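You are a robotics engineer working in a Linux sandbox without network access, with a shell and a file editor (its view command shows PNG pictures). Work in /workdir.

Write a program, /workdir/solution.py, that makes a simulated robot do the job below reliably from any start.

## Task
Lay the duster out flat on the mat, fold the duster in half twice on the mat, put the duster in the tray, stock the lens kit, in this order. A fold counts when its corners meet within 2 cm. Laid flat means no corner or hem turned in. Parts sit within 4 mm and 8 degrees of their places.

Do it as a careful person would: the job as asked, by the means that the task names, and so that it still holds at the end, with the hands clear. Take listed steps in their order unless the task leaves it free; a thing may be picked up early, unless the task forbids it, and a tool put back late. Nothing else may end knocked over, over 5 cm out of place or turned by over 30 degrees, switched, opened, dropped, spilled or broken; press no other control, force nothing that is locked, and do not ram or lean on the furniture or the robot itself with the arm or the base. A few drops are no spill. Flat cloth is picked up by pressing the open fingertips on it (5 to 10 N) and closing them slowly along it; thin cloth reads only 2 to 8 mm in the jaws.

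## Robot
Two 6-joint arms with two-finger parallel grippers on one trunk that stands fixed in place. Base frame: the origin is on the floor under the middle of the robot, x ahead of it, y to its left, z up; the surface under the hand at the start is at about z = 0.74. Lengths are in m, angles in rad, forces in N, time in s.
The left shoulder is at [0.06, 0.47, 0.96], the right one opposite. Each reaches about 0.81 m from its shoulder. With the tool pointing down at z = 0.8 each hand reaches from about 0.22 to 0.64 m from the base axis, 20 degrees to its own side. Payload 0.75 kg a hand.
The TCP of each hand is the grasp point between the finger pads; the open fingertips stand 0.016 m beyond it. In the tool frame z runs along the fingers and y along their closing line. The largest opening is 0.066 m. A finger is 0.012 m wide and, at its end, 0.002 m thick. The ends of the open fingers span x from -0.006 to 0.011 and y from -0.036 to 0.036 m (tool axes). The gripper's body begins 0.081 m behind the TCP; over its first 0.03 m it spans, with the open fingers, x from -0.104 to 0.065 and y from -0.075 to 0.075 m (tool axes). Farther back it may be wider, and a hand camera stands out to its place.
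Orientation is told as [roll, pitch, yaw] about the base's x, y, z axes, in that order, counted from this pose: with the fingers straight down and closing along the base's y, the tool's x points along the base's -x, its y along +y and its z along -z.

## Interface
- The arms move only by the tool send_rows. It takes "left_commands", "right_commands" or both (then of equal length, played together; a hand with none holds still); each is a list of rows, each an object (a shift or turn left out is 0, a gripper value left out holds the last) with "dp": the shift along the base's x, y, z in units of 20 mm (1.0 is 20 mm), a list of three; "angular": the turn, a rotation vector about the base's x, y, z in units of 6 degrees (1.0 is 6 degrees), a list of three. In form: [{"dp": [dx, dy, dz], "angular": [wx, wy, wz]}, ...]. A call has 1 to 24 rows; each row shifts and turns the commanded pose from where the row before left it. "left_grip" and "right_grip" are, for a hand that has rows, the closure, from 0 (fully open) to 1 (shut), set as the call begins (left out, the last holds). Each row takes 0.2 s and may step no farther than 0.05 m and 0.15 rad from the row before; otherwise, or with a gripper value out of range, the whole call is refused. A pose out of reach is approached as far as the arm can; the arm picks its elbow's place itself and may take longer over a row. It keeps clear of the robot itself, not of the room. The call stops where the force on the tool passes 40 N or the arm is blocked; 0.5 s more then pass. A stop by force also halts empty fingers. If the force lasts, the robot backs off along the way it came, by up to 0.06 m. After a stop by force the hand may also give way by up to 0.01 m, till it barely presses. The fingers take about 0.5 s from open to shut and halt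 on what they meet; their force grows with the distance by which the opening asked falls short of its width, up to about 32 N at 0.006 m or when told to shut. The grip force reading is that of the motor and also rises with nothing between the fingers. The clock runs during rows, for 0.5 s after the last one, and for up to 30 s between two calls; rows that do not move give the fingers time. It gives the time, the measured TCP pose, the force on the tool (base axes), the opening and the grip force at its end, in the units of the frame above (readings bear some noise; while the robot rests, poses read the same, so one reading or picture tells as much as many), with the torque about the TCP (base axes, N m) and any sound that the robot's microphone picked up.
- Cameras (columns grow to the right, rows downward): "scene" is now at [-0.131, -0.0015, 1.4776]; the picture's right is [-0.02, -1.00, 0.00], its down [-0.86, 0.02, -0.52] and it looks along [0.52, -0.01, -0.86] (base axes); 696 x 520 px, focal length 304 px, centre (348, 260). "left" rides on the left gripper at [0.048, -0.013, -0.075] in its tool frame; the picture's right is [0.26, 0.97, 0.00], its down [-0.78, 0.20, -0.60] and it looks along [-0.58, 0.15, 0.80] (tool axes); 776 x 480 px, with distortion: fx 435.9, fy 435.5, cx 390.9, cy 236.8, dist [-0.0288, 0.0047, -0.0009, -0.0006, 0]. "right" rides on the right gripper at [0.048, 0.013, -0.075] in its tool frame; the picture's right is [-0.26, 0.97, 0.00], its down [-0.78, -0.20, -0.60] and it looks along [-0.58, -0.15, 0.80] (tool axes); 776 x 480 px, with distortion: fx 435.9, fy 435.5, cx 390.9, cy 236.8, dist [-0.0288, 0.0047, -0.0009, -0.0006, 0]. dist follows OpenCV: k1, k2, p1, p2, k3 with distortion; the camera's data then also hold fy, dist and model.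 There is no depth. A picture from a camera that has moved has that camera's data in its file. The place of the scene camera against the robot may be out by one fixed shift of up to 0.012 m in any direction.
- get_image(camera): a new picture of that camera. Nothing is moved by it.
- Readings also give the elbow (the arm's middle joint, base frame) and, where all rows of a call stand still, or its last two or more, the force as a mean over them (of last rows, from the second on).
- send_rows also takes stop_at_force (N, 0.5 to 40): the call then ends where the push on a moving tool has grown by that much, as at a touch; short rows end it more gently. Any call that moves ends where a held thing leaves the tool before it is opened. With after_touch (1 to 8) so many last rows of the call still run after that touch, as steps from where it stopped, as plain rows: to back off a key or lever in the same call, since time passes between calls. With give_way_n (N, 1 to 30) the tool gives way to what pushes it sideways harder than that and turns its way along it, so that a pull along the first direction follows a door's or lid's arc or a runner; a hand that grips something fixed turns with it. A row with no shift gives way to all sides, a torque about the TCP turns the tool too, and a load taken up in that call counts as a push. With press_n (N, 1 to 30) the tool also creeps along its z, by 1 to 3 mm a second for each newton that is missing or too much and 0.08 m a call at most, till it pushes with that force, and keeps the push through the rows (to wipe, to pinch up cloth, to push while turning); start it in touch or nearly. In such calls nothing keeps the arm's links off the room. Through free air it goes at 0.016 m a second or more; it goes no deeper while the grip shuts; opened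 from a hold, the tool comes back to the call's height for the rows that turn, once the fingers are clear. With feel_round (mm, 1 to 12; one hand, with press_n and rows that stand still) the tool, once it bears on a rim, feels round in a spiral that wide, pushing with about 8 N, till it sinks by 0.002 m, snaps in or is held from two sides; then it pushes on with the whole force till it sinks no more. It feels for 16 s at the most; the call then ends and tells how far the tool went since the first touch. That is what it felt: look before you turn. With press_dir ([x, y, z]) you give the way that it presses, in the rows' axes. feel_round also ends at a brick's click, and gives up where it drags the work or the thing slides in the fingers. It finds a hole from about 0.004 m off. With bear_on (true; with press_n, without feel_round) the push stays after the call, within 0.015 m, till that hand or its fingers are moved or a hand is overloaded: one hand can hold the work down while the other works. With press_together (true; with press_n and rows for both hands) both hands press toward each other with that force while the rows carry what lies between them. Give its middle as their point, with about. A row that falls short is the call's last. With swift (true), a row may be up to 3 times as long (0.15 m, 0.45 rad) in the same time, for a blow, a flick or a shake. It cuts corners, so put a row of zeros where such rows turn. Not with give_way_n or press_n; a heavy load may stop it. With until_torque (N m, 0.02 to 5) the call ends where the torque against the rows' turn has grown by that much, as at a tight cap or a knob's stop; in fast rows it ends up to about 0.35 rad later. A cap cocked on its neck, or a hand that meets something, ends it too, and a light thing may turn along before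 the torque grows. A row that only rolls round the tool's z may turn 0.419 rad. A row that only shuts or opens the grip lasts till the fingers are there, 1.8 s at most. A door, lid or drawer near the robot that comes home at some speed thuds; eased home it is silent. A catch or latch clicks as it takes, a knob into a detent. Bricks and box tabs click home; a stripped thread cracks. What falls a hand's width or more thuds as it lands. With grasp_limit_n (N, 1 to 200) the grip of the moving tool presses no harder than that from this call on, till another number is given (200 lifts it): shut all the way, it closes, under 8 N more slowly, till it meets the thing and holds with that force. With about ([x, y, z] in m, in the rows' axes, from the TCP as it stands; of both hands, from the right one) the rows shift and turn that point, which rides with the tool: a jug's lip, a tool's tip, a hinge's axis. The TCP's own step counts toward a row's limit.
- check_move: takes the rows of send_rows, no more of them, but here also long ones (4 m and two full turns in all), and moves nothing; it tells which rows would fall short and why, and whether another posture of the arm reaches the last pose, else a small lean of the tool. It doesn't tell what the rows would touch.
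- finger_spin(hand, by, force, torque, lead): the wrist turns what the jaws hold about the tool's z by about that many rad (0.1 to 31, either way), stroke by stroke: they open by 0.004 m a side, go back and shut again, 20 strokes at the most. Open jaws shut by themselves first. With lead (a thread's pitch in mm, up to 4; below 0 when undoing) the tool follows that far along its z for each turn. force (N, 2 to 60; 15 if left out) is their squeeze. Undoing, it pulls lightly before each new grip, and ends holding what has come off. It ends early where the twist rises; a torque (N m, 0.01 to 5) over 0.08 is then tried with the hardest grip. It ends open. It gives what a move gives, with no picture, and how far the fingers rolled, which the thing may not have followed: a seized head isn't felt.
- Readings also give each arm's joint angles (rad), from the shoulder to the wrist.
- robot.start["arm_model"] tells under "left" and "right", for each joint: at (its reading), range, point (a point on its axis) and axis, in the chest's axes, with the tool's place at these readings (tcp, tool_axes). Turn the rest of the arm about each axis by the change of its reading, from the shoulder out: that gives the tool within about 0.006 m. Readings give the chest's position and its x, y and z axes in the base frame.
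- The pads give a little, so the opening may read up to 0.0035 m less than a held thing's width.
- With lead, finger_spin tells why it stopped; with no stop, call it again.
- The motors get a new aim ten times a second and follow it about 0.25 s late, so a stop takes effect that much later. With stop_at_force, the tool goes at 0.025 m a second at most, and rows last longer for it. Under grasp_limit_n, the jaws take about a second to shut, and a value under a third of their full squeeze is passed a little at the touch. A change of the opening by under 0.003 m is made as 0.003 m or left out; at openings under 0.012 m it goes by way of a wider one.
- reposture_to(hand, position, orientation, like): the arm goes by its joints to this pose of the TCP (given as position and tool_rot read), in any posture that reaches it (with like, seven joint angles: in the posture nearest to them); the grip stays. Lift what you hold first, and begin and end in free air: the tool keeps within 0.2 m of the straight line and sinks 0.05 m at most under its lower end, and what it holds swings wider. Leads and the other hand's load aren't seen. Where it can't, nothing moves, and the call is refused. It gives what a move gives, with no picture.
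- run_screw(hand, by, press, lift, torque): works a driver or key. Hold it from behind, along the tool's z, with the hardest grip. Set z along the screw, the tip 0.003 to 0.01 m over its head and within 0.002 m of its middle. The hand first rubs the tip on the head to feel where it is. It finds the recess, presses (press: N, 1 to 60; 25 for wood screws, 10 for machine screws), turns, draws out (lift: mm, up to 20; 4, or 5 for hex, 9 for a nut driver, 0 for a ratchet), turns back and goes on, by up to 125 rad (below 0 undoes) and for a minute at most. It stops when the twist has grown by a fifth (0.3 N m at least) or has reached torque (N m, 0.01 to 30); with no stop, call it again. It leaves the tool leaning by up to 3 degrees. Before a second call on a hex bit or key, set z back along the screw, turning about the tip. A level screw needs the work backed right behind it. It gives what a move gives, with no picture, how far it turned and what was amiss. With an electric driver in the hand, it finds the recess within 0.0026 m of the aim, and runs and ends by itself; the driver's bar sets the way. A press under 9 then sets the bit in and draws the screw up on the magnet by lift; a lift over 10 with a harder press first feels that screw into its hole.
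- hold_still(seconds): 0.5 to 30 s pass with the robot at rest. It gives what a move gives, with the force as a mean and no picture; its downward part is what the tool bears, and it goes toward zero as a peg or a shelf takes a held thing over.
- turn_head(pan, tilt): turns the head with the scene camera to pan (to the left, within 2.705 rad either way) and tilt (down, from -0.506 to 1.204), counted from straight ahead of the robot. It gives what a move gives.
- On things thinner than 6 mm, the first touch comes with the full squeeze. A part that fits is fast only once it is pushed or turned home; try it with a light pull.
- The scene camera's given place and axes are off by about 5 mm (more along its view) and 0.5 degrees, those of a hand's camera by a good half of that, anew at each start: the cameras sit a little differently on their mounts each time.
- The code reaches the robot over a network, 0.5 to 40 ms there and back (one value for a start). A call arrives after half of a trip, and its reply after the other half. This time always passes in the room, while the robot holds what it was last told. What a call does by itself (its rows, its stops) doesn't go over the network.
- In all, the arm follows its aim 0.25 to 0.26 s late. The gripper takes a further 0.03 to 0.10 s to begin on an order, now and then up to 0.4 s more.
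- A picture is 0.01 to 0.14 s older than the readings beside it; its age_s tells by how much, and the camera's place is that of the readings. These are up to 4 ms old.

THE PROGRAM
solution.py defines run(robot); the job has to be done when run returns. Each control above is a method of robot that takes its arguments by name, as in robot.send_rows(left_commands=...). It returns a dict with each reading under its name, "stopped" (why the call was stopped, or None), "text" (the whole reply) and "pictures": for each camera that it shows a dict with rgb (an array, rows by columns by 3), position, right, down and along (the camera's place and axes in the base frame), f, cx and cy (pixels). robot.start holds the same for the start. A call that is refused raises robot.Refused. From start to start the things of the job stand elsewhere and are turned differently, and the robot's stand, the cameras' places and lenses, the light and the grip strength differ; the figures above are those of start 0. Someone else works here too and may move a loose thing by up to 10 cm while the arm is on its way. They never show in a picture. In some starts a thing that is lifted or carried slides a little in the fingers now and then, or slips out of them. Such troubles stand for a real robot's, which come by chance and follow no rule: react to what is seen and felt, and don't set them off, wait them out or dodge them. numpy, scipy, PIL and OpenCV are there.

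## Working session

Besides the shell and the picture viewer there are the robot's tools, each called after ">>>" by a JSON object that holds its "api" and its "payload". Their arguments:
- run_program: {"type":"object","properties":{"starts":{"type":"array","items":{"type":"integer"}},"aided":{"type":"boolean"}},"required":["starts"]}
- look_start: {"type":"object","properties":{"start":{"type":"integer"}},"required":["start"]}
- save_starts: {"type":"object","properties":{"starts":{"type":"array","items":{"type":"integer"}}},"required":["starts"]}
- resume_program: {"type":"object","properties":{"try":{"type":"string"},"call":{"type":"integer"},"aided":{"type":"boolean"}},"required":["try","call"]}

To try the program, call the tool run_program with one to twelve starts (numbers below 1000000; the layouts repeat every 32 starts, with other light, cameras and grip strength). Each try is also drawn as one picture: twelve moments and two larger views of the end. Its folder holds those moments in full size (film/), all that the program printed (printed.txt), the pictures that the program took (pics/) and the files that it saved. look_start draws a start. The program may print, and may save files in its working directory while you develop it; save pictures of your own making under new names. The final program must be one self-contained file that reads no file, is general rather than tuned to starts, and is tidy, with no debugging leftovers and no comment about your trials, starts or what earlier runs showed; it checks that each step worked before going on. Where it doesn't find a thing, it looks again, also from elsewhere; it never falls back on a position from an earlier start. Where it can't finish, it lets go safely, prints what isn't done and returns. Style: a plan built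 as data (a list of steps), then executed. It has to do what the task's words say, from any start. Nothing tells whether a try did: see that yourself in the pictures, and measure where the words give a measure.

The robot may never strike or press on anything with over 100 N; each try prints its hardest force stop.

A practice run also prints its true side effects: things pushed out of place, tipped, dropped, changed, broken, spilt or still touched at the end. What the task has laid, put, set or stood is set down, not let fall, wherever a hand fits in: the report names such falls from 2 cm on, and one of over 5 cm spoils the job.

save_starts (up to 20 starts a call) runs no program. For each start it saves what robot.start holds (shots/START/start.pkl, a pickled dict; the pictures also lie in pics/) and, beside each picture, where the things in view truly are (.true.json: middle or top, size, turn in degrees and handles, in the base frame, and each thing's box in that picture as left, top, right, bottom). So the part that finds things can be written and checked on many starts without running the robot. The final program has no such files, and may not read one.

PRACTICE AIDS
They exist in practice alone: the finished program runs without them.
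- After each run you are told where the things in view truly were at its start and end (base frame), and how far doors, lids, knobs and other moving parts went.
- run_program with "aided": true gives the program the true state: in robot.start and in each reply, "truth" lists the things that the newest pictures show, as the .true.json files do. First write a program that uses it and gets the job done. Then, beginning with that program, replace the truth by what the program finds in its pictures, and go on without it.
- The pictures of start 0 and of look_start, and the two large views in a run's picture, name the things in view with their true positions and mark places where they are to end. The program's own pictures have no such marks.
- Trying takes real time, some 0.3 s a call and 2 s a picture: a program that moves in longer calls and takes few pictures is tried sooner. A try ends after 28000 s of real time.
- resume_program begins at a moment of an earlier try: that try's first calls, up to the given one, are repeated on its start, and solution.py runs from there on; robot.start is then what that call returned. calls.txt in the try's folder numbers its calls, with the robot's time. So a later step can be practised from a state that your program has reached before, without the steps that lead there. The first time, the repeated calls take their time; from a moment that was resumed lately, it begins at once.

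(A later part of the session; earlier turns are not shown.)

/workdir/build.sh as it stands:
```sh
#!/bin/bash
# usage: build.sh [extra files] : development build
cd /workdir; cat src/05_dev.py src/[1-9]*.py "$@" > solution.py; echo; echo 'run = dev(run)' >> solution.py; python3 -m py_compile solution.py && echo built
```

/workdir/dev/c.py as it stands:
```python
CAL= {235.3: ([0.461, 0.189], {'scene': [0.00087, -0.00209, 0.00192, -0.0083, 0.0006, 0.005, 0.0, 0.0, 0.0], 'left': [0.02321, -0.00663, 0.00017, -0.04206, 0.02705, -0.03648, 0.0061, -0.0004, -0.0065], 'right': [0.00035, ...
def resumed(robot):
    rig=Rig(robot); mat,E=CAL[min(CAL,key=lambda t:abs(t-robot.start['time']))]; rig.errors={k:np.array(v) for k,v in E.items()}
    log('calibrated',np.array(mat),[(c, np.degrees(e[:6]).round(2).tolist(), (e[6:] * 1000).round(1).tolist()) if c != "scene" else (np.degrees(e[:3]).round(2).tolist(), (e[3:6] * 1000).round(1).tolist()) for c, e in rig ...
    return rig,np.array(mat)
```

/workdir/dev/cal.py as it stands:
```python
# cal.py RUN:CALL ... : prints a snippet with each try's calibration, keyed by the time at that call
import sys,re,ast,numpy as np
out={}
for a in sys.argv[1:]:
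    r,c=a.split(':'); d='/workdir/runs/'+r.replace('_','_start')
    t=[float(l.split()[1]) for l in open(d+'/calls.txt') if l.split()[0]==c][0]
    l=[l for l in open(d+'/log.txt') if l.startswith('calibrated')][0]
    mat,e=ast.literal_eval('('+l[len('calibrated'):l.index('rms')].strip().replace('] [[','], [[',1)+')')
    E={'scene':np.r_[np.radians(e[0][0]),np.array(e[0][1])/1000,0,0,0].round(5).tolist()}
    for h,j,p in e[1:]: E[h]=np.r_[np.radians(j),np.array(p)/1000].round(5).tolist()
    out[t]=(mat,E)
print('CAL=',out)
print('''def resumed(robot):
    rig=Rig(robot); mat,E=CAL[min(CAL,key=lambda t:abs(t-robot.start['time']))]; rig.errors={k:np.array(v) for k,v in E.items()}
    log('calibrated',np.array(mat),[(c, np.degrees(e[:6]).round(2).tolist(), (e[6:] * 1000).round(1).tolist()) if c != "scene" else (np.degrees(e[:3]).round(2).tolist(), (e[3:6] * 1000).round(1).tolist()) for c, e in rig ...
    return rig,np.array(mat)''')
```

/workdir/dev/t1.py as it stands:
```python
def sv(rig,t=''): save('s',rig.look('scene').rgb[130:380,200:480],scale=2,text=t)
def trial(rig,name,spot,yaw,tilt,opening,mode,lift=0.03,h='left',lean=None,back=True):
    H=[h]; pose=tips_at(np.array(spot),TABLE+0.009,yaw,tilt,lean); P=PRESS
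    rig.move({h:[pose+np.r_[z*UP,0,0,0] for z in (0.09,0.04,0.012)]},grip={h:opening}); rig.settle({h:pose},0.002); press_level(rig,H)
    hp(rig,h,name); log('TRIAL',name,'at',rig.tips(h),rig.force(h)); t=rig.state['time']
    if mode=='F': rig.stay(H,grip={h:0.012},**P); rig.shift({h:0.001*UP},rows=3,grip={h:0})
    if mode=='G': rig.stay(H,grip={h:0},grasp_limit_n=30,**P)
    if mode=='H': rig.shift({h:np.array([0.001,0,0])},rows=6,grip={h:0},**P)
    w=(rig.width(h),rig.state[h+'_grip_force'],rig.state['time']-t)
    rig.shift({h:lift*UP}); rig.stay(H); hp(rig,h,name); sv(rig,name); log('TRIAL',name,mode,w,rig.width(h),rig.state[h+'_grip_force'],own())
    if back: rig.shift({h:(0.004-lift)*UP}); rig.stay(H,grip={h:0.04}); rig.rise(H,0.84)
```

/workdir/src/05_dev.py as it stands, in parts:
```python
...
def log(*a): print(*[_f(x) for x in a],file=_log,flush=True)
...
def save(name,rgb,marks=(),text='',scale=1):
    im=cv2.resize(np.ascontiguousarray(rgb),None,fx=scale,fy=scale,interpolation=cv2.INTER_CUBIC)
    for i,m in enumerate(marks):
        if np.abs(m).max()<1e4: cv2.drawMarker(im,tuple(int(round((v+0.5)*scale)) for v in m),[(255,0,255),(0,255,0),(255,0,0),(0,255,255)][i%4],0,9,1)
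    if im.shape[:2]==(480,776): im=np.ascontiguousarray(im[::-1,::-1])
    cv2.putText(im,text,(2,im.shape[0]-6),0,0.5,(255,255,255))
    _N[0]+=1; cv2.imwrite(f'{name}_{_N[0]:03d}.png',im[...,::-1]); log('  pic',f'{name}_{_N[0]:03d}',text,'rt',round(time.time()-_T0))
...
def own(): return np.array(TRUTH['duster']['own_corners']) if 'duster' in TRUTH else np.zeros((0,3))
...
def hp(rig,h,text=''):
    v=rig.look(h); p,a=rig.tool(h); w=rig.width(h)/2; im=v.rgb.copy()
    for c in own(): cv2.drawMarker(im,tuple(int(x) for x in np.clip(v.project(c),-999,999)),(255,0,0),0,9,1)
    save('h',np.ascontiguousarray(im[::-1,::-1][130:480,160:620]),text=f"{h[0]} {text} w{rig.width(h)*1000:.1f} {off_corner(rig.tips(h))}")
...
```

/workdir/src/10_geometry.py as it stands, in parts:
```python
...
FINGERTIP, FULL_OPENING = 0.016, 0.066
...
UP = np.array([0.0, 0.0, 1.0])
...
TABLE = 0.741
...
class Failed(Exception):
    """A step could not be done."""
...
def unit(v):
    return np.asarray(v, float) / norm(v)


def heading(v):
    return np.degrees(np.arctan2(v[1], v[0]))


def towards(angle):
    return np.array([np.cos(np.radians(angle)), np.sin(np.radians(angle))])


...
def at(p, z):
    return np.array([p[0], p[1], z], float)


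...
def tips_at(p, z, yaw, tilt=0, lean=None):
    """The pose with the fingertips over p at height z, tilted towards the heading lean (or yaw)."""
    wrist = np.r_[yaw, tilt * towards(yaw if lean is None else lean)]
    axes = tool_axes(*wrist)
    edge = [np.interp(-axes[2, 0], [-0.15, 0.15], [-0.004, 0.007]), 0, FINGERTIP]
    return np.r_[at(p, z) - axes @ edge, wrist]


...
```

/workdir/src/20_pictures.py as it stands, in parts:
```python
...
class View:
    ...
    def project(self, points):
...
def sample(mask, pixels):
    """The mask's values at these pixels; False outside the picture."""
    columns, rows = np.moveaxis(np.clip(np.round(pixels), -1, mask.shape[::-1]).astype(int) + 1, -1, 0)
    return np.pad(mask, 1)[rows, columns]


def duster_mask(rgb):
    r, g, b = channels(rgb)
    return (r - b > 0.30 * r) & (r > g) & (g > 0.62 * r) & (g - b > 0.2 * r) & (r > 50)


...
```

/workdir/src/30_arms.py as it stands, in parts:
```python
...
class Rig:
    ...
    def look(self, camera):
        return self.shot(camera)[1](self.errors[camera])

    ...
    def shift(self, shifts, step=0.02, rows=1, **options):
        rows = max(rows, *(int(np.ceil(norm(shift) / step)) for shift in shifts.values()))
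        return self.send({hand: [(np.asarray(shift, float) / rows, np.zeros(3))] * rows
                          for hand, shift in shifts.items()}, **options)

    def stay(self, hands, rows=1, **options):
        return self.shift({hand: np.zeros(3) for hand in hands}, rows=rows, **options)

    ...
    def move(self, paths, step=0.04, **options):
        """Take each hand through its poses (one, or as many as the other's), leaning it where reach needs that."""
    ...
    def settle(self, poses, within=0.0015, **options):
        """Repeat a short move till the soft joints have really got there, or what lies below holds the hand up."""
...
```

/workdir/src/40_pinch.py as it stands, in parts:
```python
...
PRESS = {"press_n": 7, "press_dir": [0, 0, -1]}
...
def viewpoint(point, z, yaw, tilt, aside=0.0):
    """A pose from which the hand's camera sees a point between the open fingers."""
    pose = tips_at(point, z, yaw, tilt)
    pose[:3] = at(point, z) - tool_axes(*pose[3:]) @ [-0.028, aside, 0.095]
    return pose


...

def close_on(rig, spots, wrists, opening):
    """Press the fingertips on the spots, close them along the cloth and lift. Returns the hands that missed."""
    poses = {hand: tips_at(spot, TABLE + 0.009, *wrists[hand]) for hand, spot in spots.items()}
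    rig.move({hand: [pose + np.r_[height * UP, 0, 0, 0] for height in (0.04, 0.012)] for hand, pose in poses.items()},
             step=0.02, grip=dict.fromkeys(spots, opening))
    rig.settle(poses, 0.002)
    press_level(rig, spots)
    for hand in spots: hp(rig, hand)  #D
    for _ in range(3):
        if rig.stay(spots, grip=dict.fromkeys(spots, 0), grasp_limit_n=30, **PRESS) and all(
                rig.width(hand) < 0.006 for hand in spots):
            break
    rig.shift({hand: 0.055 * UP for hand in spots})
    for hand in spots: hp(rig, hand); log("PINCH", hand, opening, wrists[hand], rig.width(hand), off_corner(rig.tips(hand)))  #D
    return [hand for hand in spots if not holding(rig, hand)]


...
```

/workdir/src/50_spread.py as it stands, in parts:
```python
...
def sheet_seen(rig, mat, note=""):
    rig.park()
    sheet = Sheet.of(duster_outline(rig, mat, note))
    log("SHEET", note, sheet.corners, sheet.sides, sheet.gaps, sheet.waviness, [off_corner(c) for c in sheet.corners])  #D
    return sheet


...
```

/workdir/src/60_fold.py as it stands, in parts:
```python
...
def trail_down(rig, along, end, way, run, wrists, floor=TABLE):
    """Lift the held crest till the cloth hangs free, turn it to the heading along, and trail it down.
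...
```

```bash
cd /workdir; cut -c1-330 runs/030_start1/log.txt | grep -v '  pic'; python3 dev/m.py 030 4 440 h,s,v
```

```text
calibrated [0.461, 0.189] [[[0.05, -0.12, 0.11], [-8.3, 0.6, 5.0]], ['left', [1.33, -0.38, 0.01, -2.41, 1.55, -2.09], [6.1, -0.4, -6.5]], ['right', [0.02, -0.58, 0.73, 0.16, -0.22, -0.05], [4.1, 0.7, -1.0]]] rms
  > 1 192.8 l [0.249, 0.451, 1.05] [-10, 10, 0] F[0.7, -0.5, 1.1] w0.0/23.7 r [0.25, -0.33, 1.049] [30, 9, 5] F[-0.2, -0.9, -1.0] w0.0/25.8  
TOP before A=0.1005 [[[0.591, -0.004, 0.744], [0.274, -0.003, 0.741], [0.278, 0.313, 0.741], [0.594, 0.304, 0.742]], 0.99, 0.75]
SHEET before [[0.588, 0.307], [0.579, -0.006], [0.264, -0.004], [0.271, 0.317]] [0.313, 0.316, 0.32, 0.317] [0.002, 0.001, 0.006, 0.006] 0.0107 [[3, 7], [0, 12], [1, 10], [2, 7]]
  > 3 196.8 l [0.432, 0.308, 0.889] [89, -1, 11] F[-2.8, 2.5, 0.3] w0.0/23.8 r [0.433, 0.009, 0.894] [89, 1, 15] F[-3.2, -4.4, -0.6] w0.0/26.1  
  > 4 198.7 l [0.44, 0.298, 0.784] [90, 1, 10] F[0.0, 0.1, 1.3] w0.048/0.0 r [0.434, 0.012, 0.781] [89, 1, 13] F[0.4, 0.9, 1.1] w0.048/0.0  
  > 5 199.5 l [0.435, 0.3, 0.767] [90, 0, 10] F[-0.1, -1.5, 1.6] w0.048/0.1 r [0.431, 0.01, 0.763] [90, 0, 12] F[-3.4, -4.8, 1.2] w0.048/0.0  
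  > 6 200.2 l [0.435, 0.3, 0.766] [89, 0, 10] F[0.4, -0.2, 0.6] w0.048/0.1 r [0.433, 0.012, 0.767] [89, 0, 12] F[-2.1, -3.4, 0.7] w0.048/0.0  
  > 7 202.6 l [0.436, 0.302, 0.762] [89, 4, 10] F[-0.8, -1.9, 6.3] w0.048/0.2 r [0.433, 0.013, 0.763] [90, 4, 12] F[-1.1, -2.7, 9.0] w0.0484/1.2  
  > 8 203.9 l [0.434, 0.302, 0.763] [88, -3, 10] F[-4.0, 1.9, 9.5] w0.0477/0.1 r [0.43, 0.018, 0.763] [89, -3, 12] F[-5.7, -6.4, 6.4] w0.0477/0.1  
  > 9 205.0 l [0.434, 0.301, 0.761] [89, 0, 10] F[-2.6, -0.3, 10.4] w0.0468/0.1 r [0.43, 0.018, 0.761] [90, 0, 12] F[-1.2, 0.3, 9.8] w0.0474/0.1  
  > 10 206.1 l [0.434, 0.301, 0.761] [89, 0, 10] F[-1.0, -0.4, 8.2] w0.0471/0.0 r [0.43, 0.018, 0.762] [90, 0, 13] F[0.9, 0.5, 8.8] w0.0484/0.5  
level {'left': -0.3344, 'right': -0.248} {'left': [0.0457, 0.7455], 'right': [-0.1118, 0.7459]}
  > 13 211.7 l [0.435, 0.301, 0.761] [89, 1, 10] F[-3.0, 0.6, 9.8] w0.0019/33.0 r [0.429, 0.02, 0.762] [90, 1, 13] F[-0.3, 1.2, 6.4] w0.0022/6.2  
  > 14 212.8 l [0.429, 0.303, 0.802] [89, -1, 10] F[-0.9, -1.0, -1.7] w0.0019/33.2 r [0.425, 0.014, 0.791] [90, -1, 11] F[0.4, 1.9, -1.6] w0.0022/5.4  
PINCH left 0.048 [89.3573, 10] 0.0019 [2, 136]
PINCH right 0.048 [89.3573, 12] 0.0022 [1, 139]
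  > 17 218.3 l [0.596, 0.226, 0.939] [1, 11, -3] F[-6.1, 2.8, -1.4] w0.0019/32.7 r [0.309, 0.214, 0.949] [-2, 29, 46] F[0.8, -0.5, -0.1] w0.0022/6.2  
HUNG [[0.287, 0.227, 0.799], [0.286, 0.247, 0.803], [0.597, 0.217, 0.777], [0.596, 0.216, 0.776]] 0.2835 0.291
  > 19 223.9 l [0.582, 0.061, 0.789] [-1, 30, 2] F[-3.3, 1.6, 0.8] w0.0019/32.9 r [0.298, 0.053, 0.782] [0, 10, 17] F[3.6, 4.5, -1.1] w0.0022/5.9  
  > 20 225.2 l [0.582, 0.023, 0.769] [-1, 41, -6] F[-2.1, -0.8, 3.6] w0.0019/32.9 r [0.3, 0.013, 0.765] [-1, 10, 19] F[3.9, 3.2, -2.0] w0.0022/6.2  
  > 21 227.2 l [0.581, 0.024, 0.766] [0, 41, -6] F[-3.2, 2.7, 4.6] w0.0019/33.2 r [0.301, 0.014, 0.767] [0, 10, 19] F[2.4, -0.6, -0.9] w0.0022/6.4  
  > 22 229.2 l [0.582, 0.024, 0.768] [0, 40, -6] F[-2.7, 1.1, 2.6] w0.0019/33.3 r [0.302, 0.021, 0.772] [0, 10, 21] F[2.2, 1.7, -1.2] w0.0022/6.3  
  > 23 231.2 l [0.583, 0.024, 0.769] [0, 40, -6] F[-5.6, 1.8, 1.9] w0.0019/33.3 r [0.301, 0.017, 0.771] [0, 10, 20] F[4.1, -0.2, -1.0] w0.0022/6.5  
  > 24 233.1 l [0.583, 0.023, 0.768] [0, 41, -6] F[-1.8, -2.5, 1.1] w0.0019/32.4 r [0.3, 0.02, 0.772] [0, 10, 20] F[4.2, 2.1, -2.0] w0.0022/6.4  
DOWN [[0.284, 0.158, 0.746], [0.287, 0.159, 0.747], [0.6, 0.158, 0.743], [0.599, 0.158, 0.742]] 0.2906
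  > 26 234.6 l [0.591, 0.032, 0.766] [1, 41, -5] F[3.0, -3.2, 0.0] w0.0198/0.0 r [0.304, 0.018, 0.772] [0, 10, 20] F[0.2, 1.1, 1.5] w0.0201/0.0  
  > 27 235.7 l [0.592, 0.018, 0.777] [1, 41, -5] F[-2.4, 3.5, 1.2] w0.0198/0.0 r [0.291, 0.006, 0.782] [1, 10, 20] F[0.5, 3.3, -1.0] w0.0201/0.0  
  > 28 236.8 l [0.592, 0.015, 0.838] [0, 39, -5] F[0.1, 0.0, -1.7] w0.0198/0.1 r [0.289, 0.005, 0.856] [1, 9, 20] F[0.5, 0.8, -1.4] w0.0201/0.2  
  > 29 241.1 l [0.254, 0.442, 1.084] [-9, 12, -2] F[0.6, -0.4, 0.8] w0.0198/0.2 r [0.255, -0.323, 1.069] [30, 8, 7] F[0.6, 1.0, 1.1] w0.0201/0.0  
TOP once A=0.0504 [[[0.284, 0.158, 0.746], [0.287, 0.159, 0.747], [0.6, 0.158, 0.743], [0.599, 0.158, 0.742]], 0.5, 0.753]
SHEET once [[0.601, 0.16], [0.603, 0.004], [0.279, 0.004], [0.279, 0.16]] [0.156, 0.325, 0.157, 0.322] [0.006, 0.0, 0.007, 0.005] 0.0043 [[2, 2], [2, 154], [0, 154], [0, 5]]
(1760, 1272)
```

View /workdir/pics/a.png

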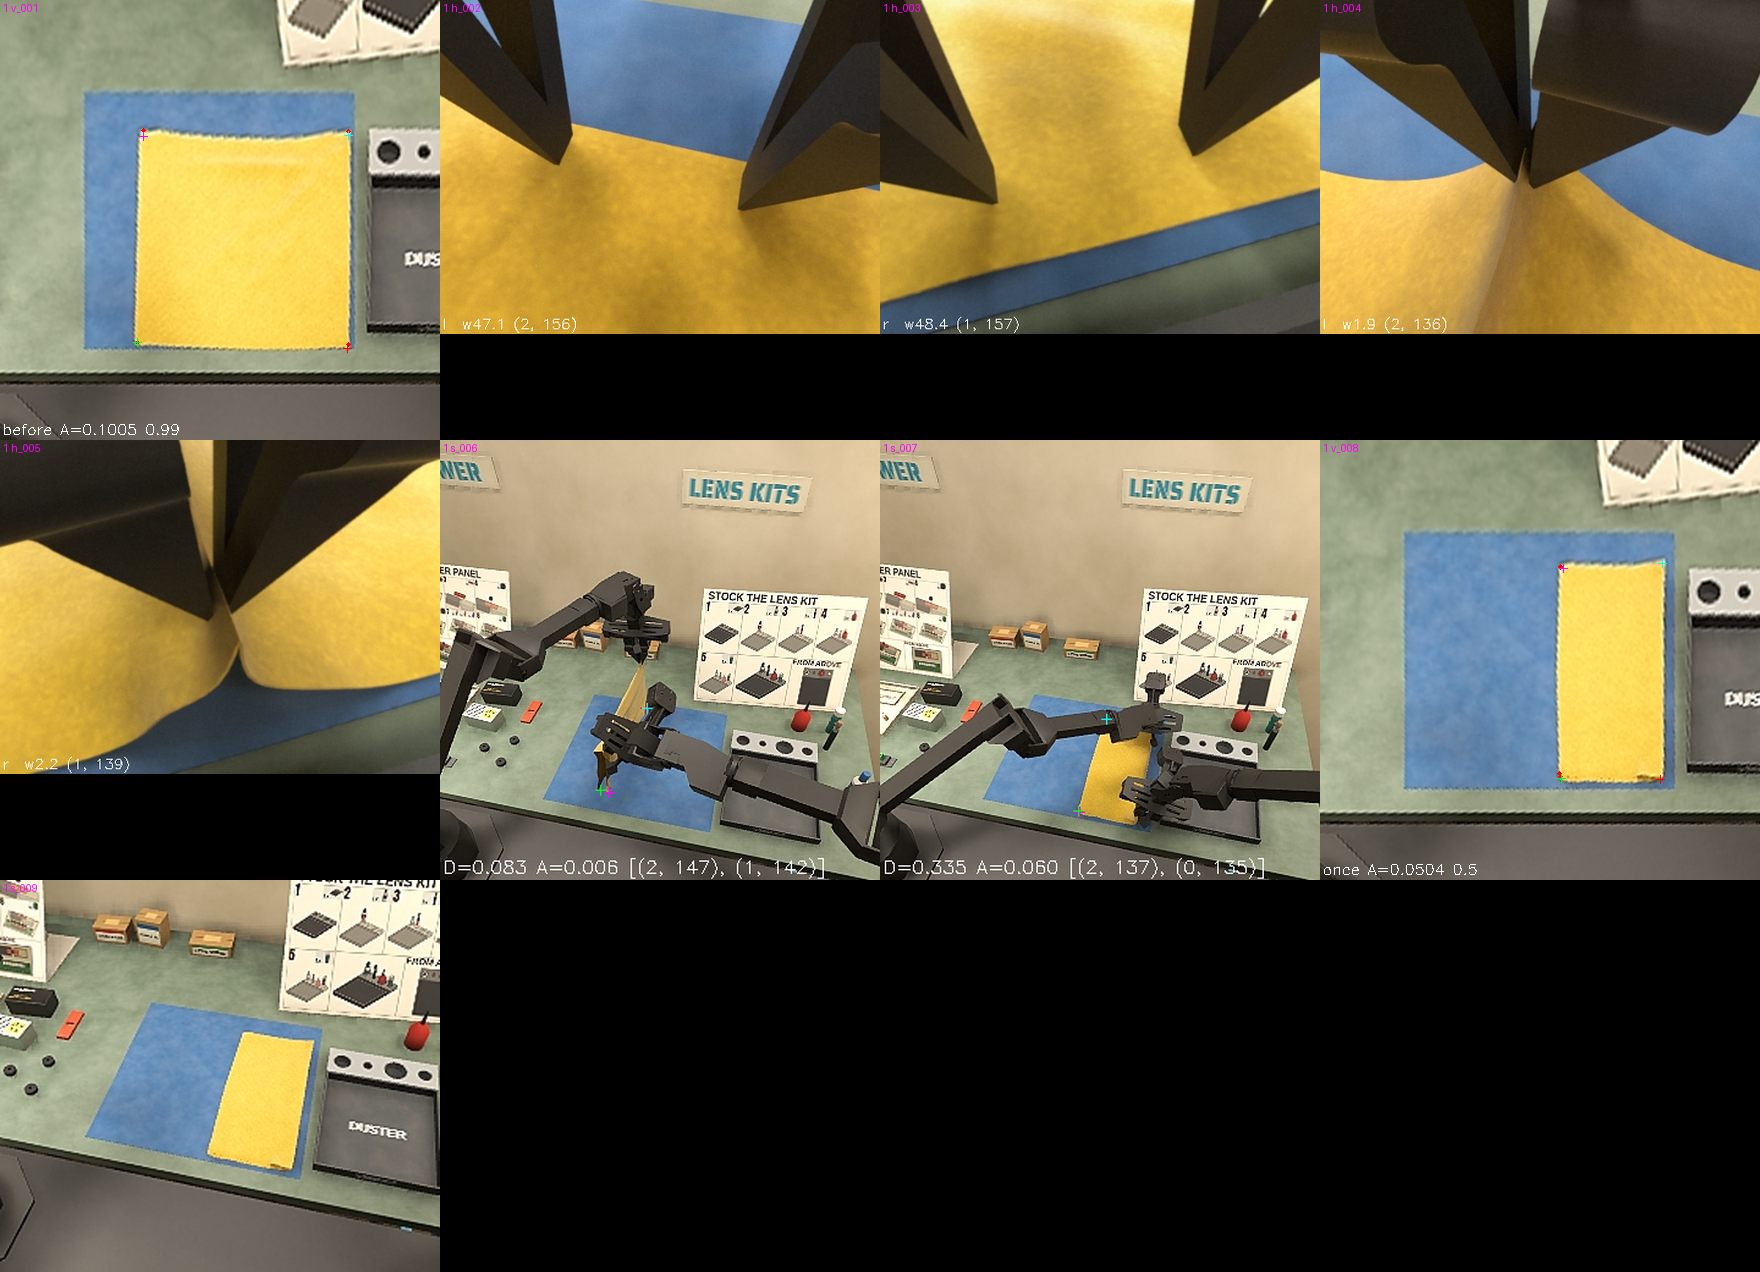

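```bash
cd /workdir; python3 dev/cal.py 024_1:165 024_1:134 030_1:165 > dev/c.py; cat >> src/60_fold.py <<'E'


def border_ahead(view, inside, way, z, reach=0.06):
    """The first place past the cloth on the line from a point inside it, or None."""
    line = inside + np.arange(0, reach, 0.0004)[:, None] * way
    cloth = sample(duster_mask(view.rgb), view.project(np.c_[line, np.full(len(line), z)]))
    return line[np.argmin(cloth)] if cloth[0] and not cloth[-1] else None


def border_near(rig, hand, point, outward, wrist, z):
    """Look closely where the cloth ends, near a point of its border."""
    pose = viewpoint(point, TABLE, *wrist)
    rig.move({hand: [np.r_[pose[:2], 0.88, pose[3:]], pose]}, grip={hand: FULL_OPENING})
    view = rig.look(hand)
    border = border_ahead(view, point - 0.025 * outward, outward, z, 0.04)
    save("h", view.rgb, [view.project(at(p, z)) for p in (point, border) if p is not None]); log("BORDER", point, border)  #D
    if border is None:
        raise Failed("the duster's edge is not where it was")
    return border


def fold_twice(rig, mat):
    far_left, far_right, near_right, near_left = sheet_seen(rig, mat, "once").corners
    hem, crease = (far_left + near_left) / 2, (far_right + near_right) / 2
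    hem[0] = crease[0] = own()[:, 0].mean()  #D
    across = unit(hem - crease)
    along = heading(across)
    wrists = {"left": (along + 180, 25), "right": (along, 25)}
    crease = border_near(rig, "right", crease, -across, wrists["right"], TABLE + 0.003)
    if close_on(rig, {"right": crease + 0.004 * across}, wrists, 0.048, lift=0.012):
        raise Failed("missed")
    hem = border_near(rig, "left", hem, across, wrists["left"], TABLE + 0.001)
    rig.move({"left": tips_at(hem - 0.012 * across, TABLE + 0.015, *wrists["left"])}, grip={"left": 0.048})
    rig.settle({"left": tips_at(hem - 0.012 * across, TABLE + 0.008, *wrists["left"])}, 0.003)
    rig.stay(["left"], rows=7, **PRESS)
    hp(rig, "left", "down")  #D
    rig.shift({"left": at(-0.012 * across, 0)}, step=0.006, **PRESS)
    hp(rig, "left", "bared")  #D
    rig.shift({"left": 0.02 * UP})
    if close_on(rig, {"left": hem - 0.004 * across}, wrists, 0.048, lift=0.012):
        raise Failed("missed")
    end = np.array([mat[0] - 0.13, crease[1] + 0.01])
    trail_down(rig, 90, end, towards(180), 0.2, {"left": (-180, -25), "right": (0, 25)})
E
python3 - <<'E'
p='/workdir/src/40_pinch.py'; s=open(p).read()
s=s.replace('def close_on(rig, spots, wrists, opening):','def close_on(rig, spots, wrists, opening, lift=0.055):').replace('rig.shift({hand: 0.055 * UP for hand in spots})','rig.shift({hand: lift * UP for hand in spots})')
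open(p,'w').write(s)
E
cat > dev/x7.py <<'E'
def run(robot):
    rig,mat=resumed(robot); fold_twice(rig,mat); sheet_seen(rig,mat,'twice'); sv(rig)
E
./build.sh dev/c.py dev/t1.py dev/x7.py
```

```text
built
```

>>> {"api": "resume_program", "payload": {"try": "030_start1", "call": 165, "aided": true}}

```text
start 1: the program ran to its end; ended at 805 s after 348 calls; force stops 6, the hardest at 47 N; side effects: lens cloth is still touched; picture: runs/031_start1/film.png
truly, at the start (base frame, m): duster middle [0.448, 0.166, 0.763], its own corners [[0.369, 0.222, 0.741], [0.459, 0.182, 0.742], [0.532, 0.06, 0.741], [0.54, 0.192, 0.742]], 20% lying open; mat top [0.463, 0.189, 0.741], turned -90.0 degrees; tray top [0.403, -0.136, 0.744], turned -90.0 degrees; lens spray bottle middle [0.439, -0.324, 0.788], turned 95.0 degrees; lens brush middle [0.584, -0.278, 0.79], turned -62.0 degrees; air blower middle [0.647, -0.208, 0.79], turned 89.0 degrees; swab tube middle [0.651, -0.292, 0.78], turned 47.0 degrees; tray middle [0.435, -0.136, 0.752], turned -90.0 degrees
truly, at the end (base frame, m): duster middle [0.441, 0.08, 0.745], its own corners [[0.283, 0.15, 0.743], [0.3, 0.149, 0.743], [0.584, 0.141, 0.745], [0.598, 0.148, 0.747]], 46% lying open; mat top [0.463, 0.189, 0.741], turned -90.0 degrees; tray top [0.403, -0.138, 0.744], turned -91.0 degrees; lens spray bottle middle [0.439, -0.324, 0.788], turned 95.0 degrees; lens brush middle [0.584, -0.278, 0.79], turned -62.0 degrees; air blower middle [0.647, -0.208, 0.79], turned 89.0 degrees; swab tube middle [0.651, -0.292, 0.78], turned 47.0 degrees; tray middle [0.435, -0.138, 0.752], turned -91.0 degrees; thumb nut middle [0.423, 0.534, 0.747], turned -90.0 degrees; leaflet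 middle [0.804, -0.106, 0.873], turned -84.0 degrees; thumb nut middle [0.348, 0.534, 0.747], turned -90.0 degrees; clamp bar middle [0.538, 0.539, 0.744], turned 0.0 degrees; thumb nut middle [0.383, 0.599, 0.747], turned -90.0 degrees
EXC
```

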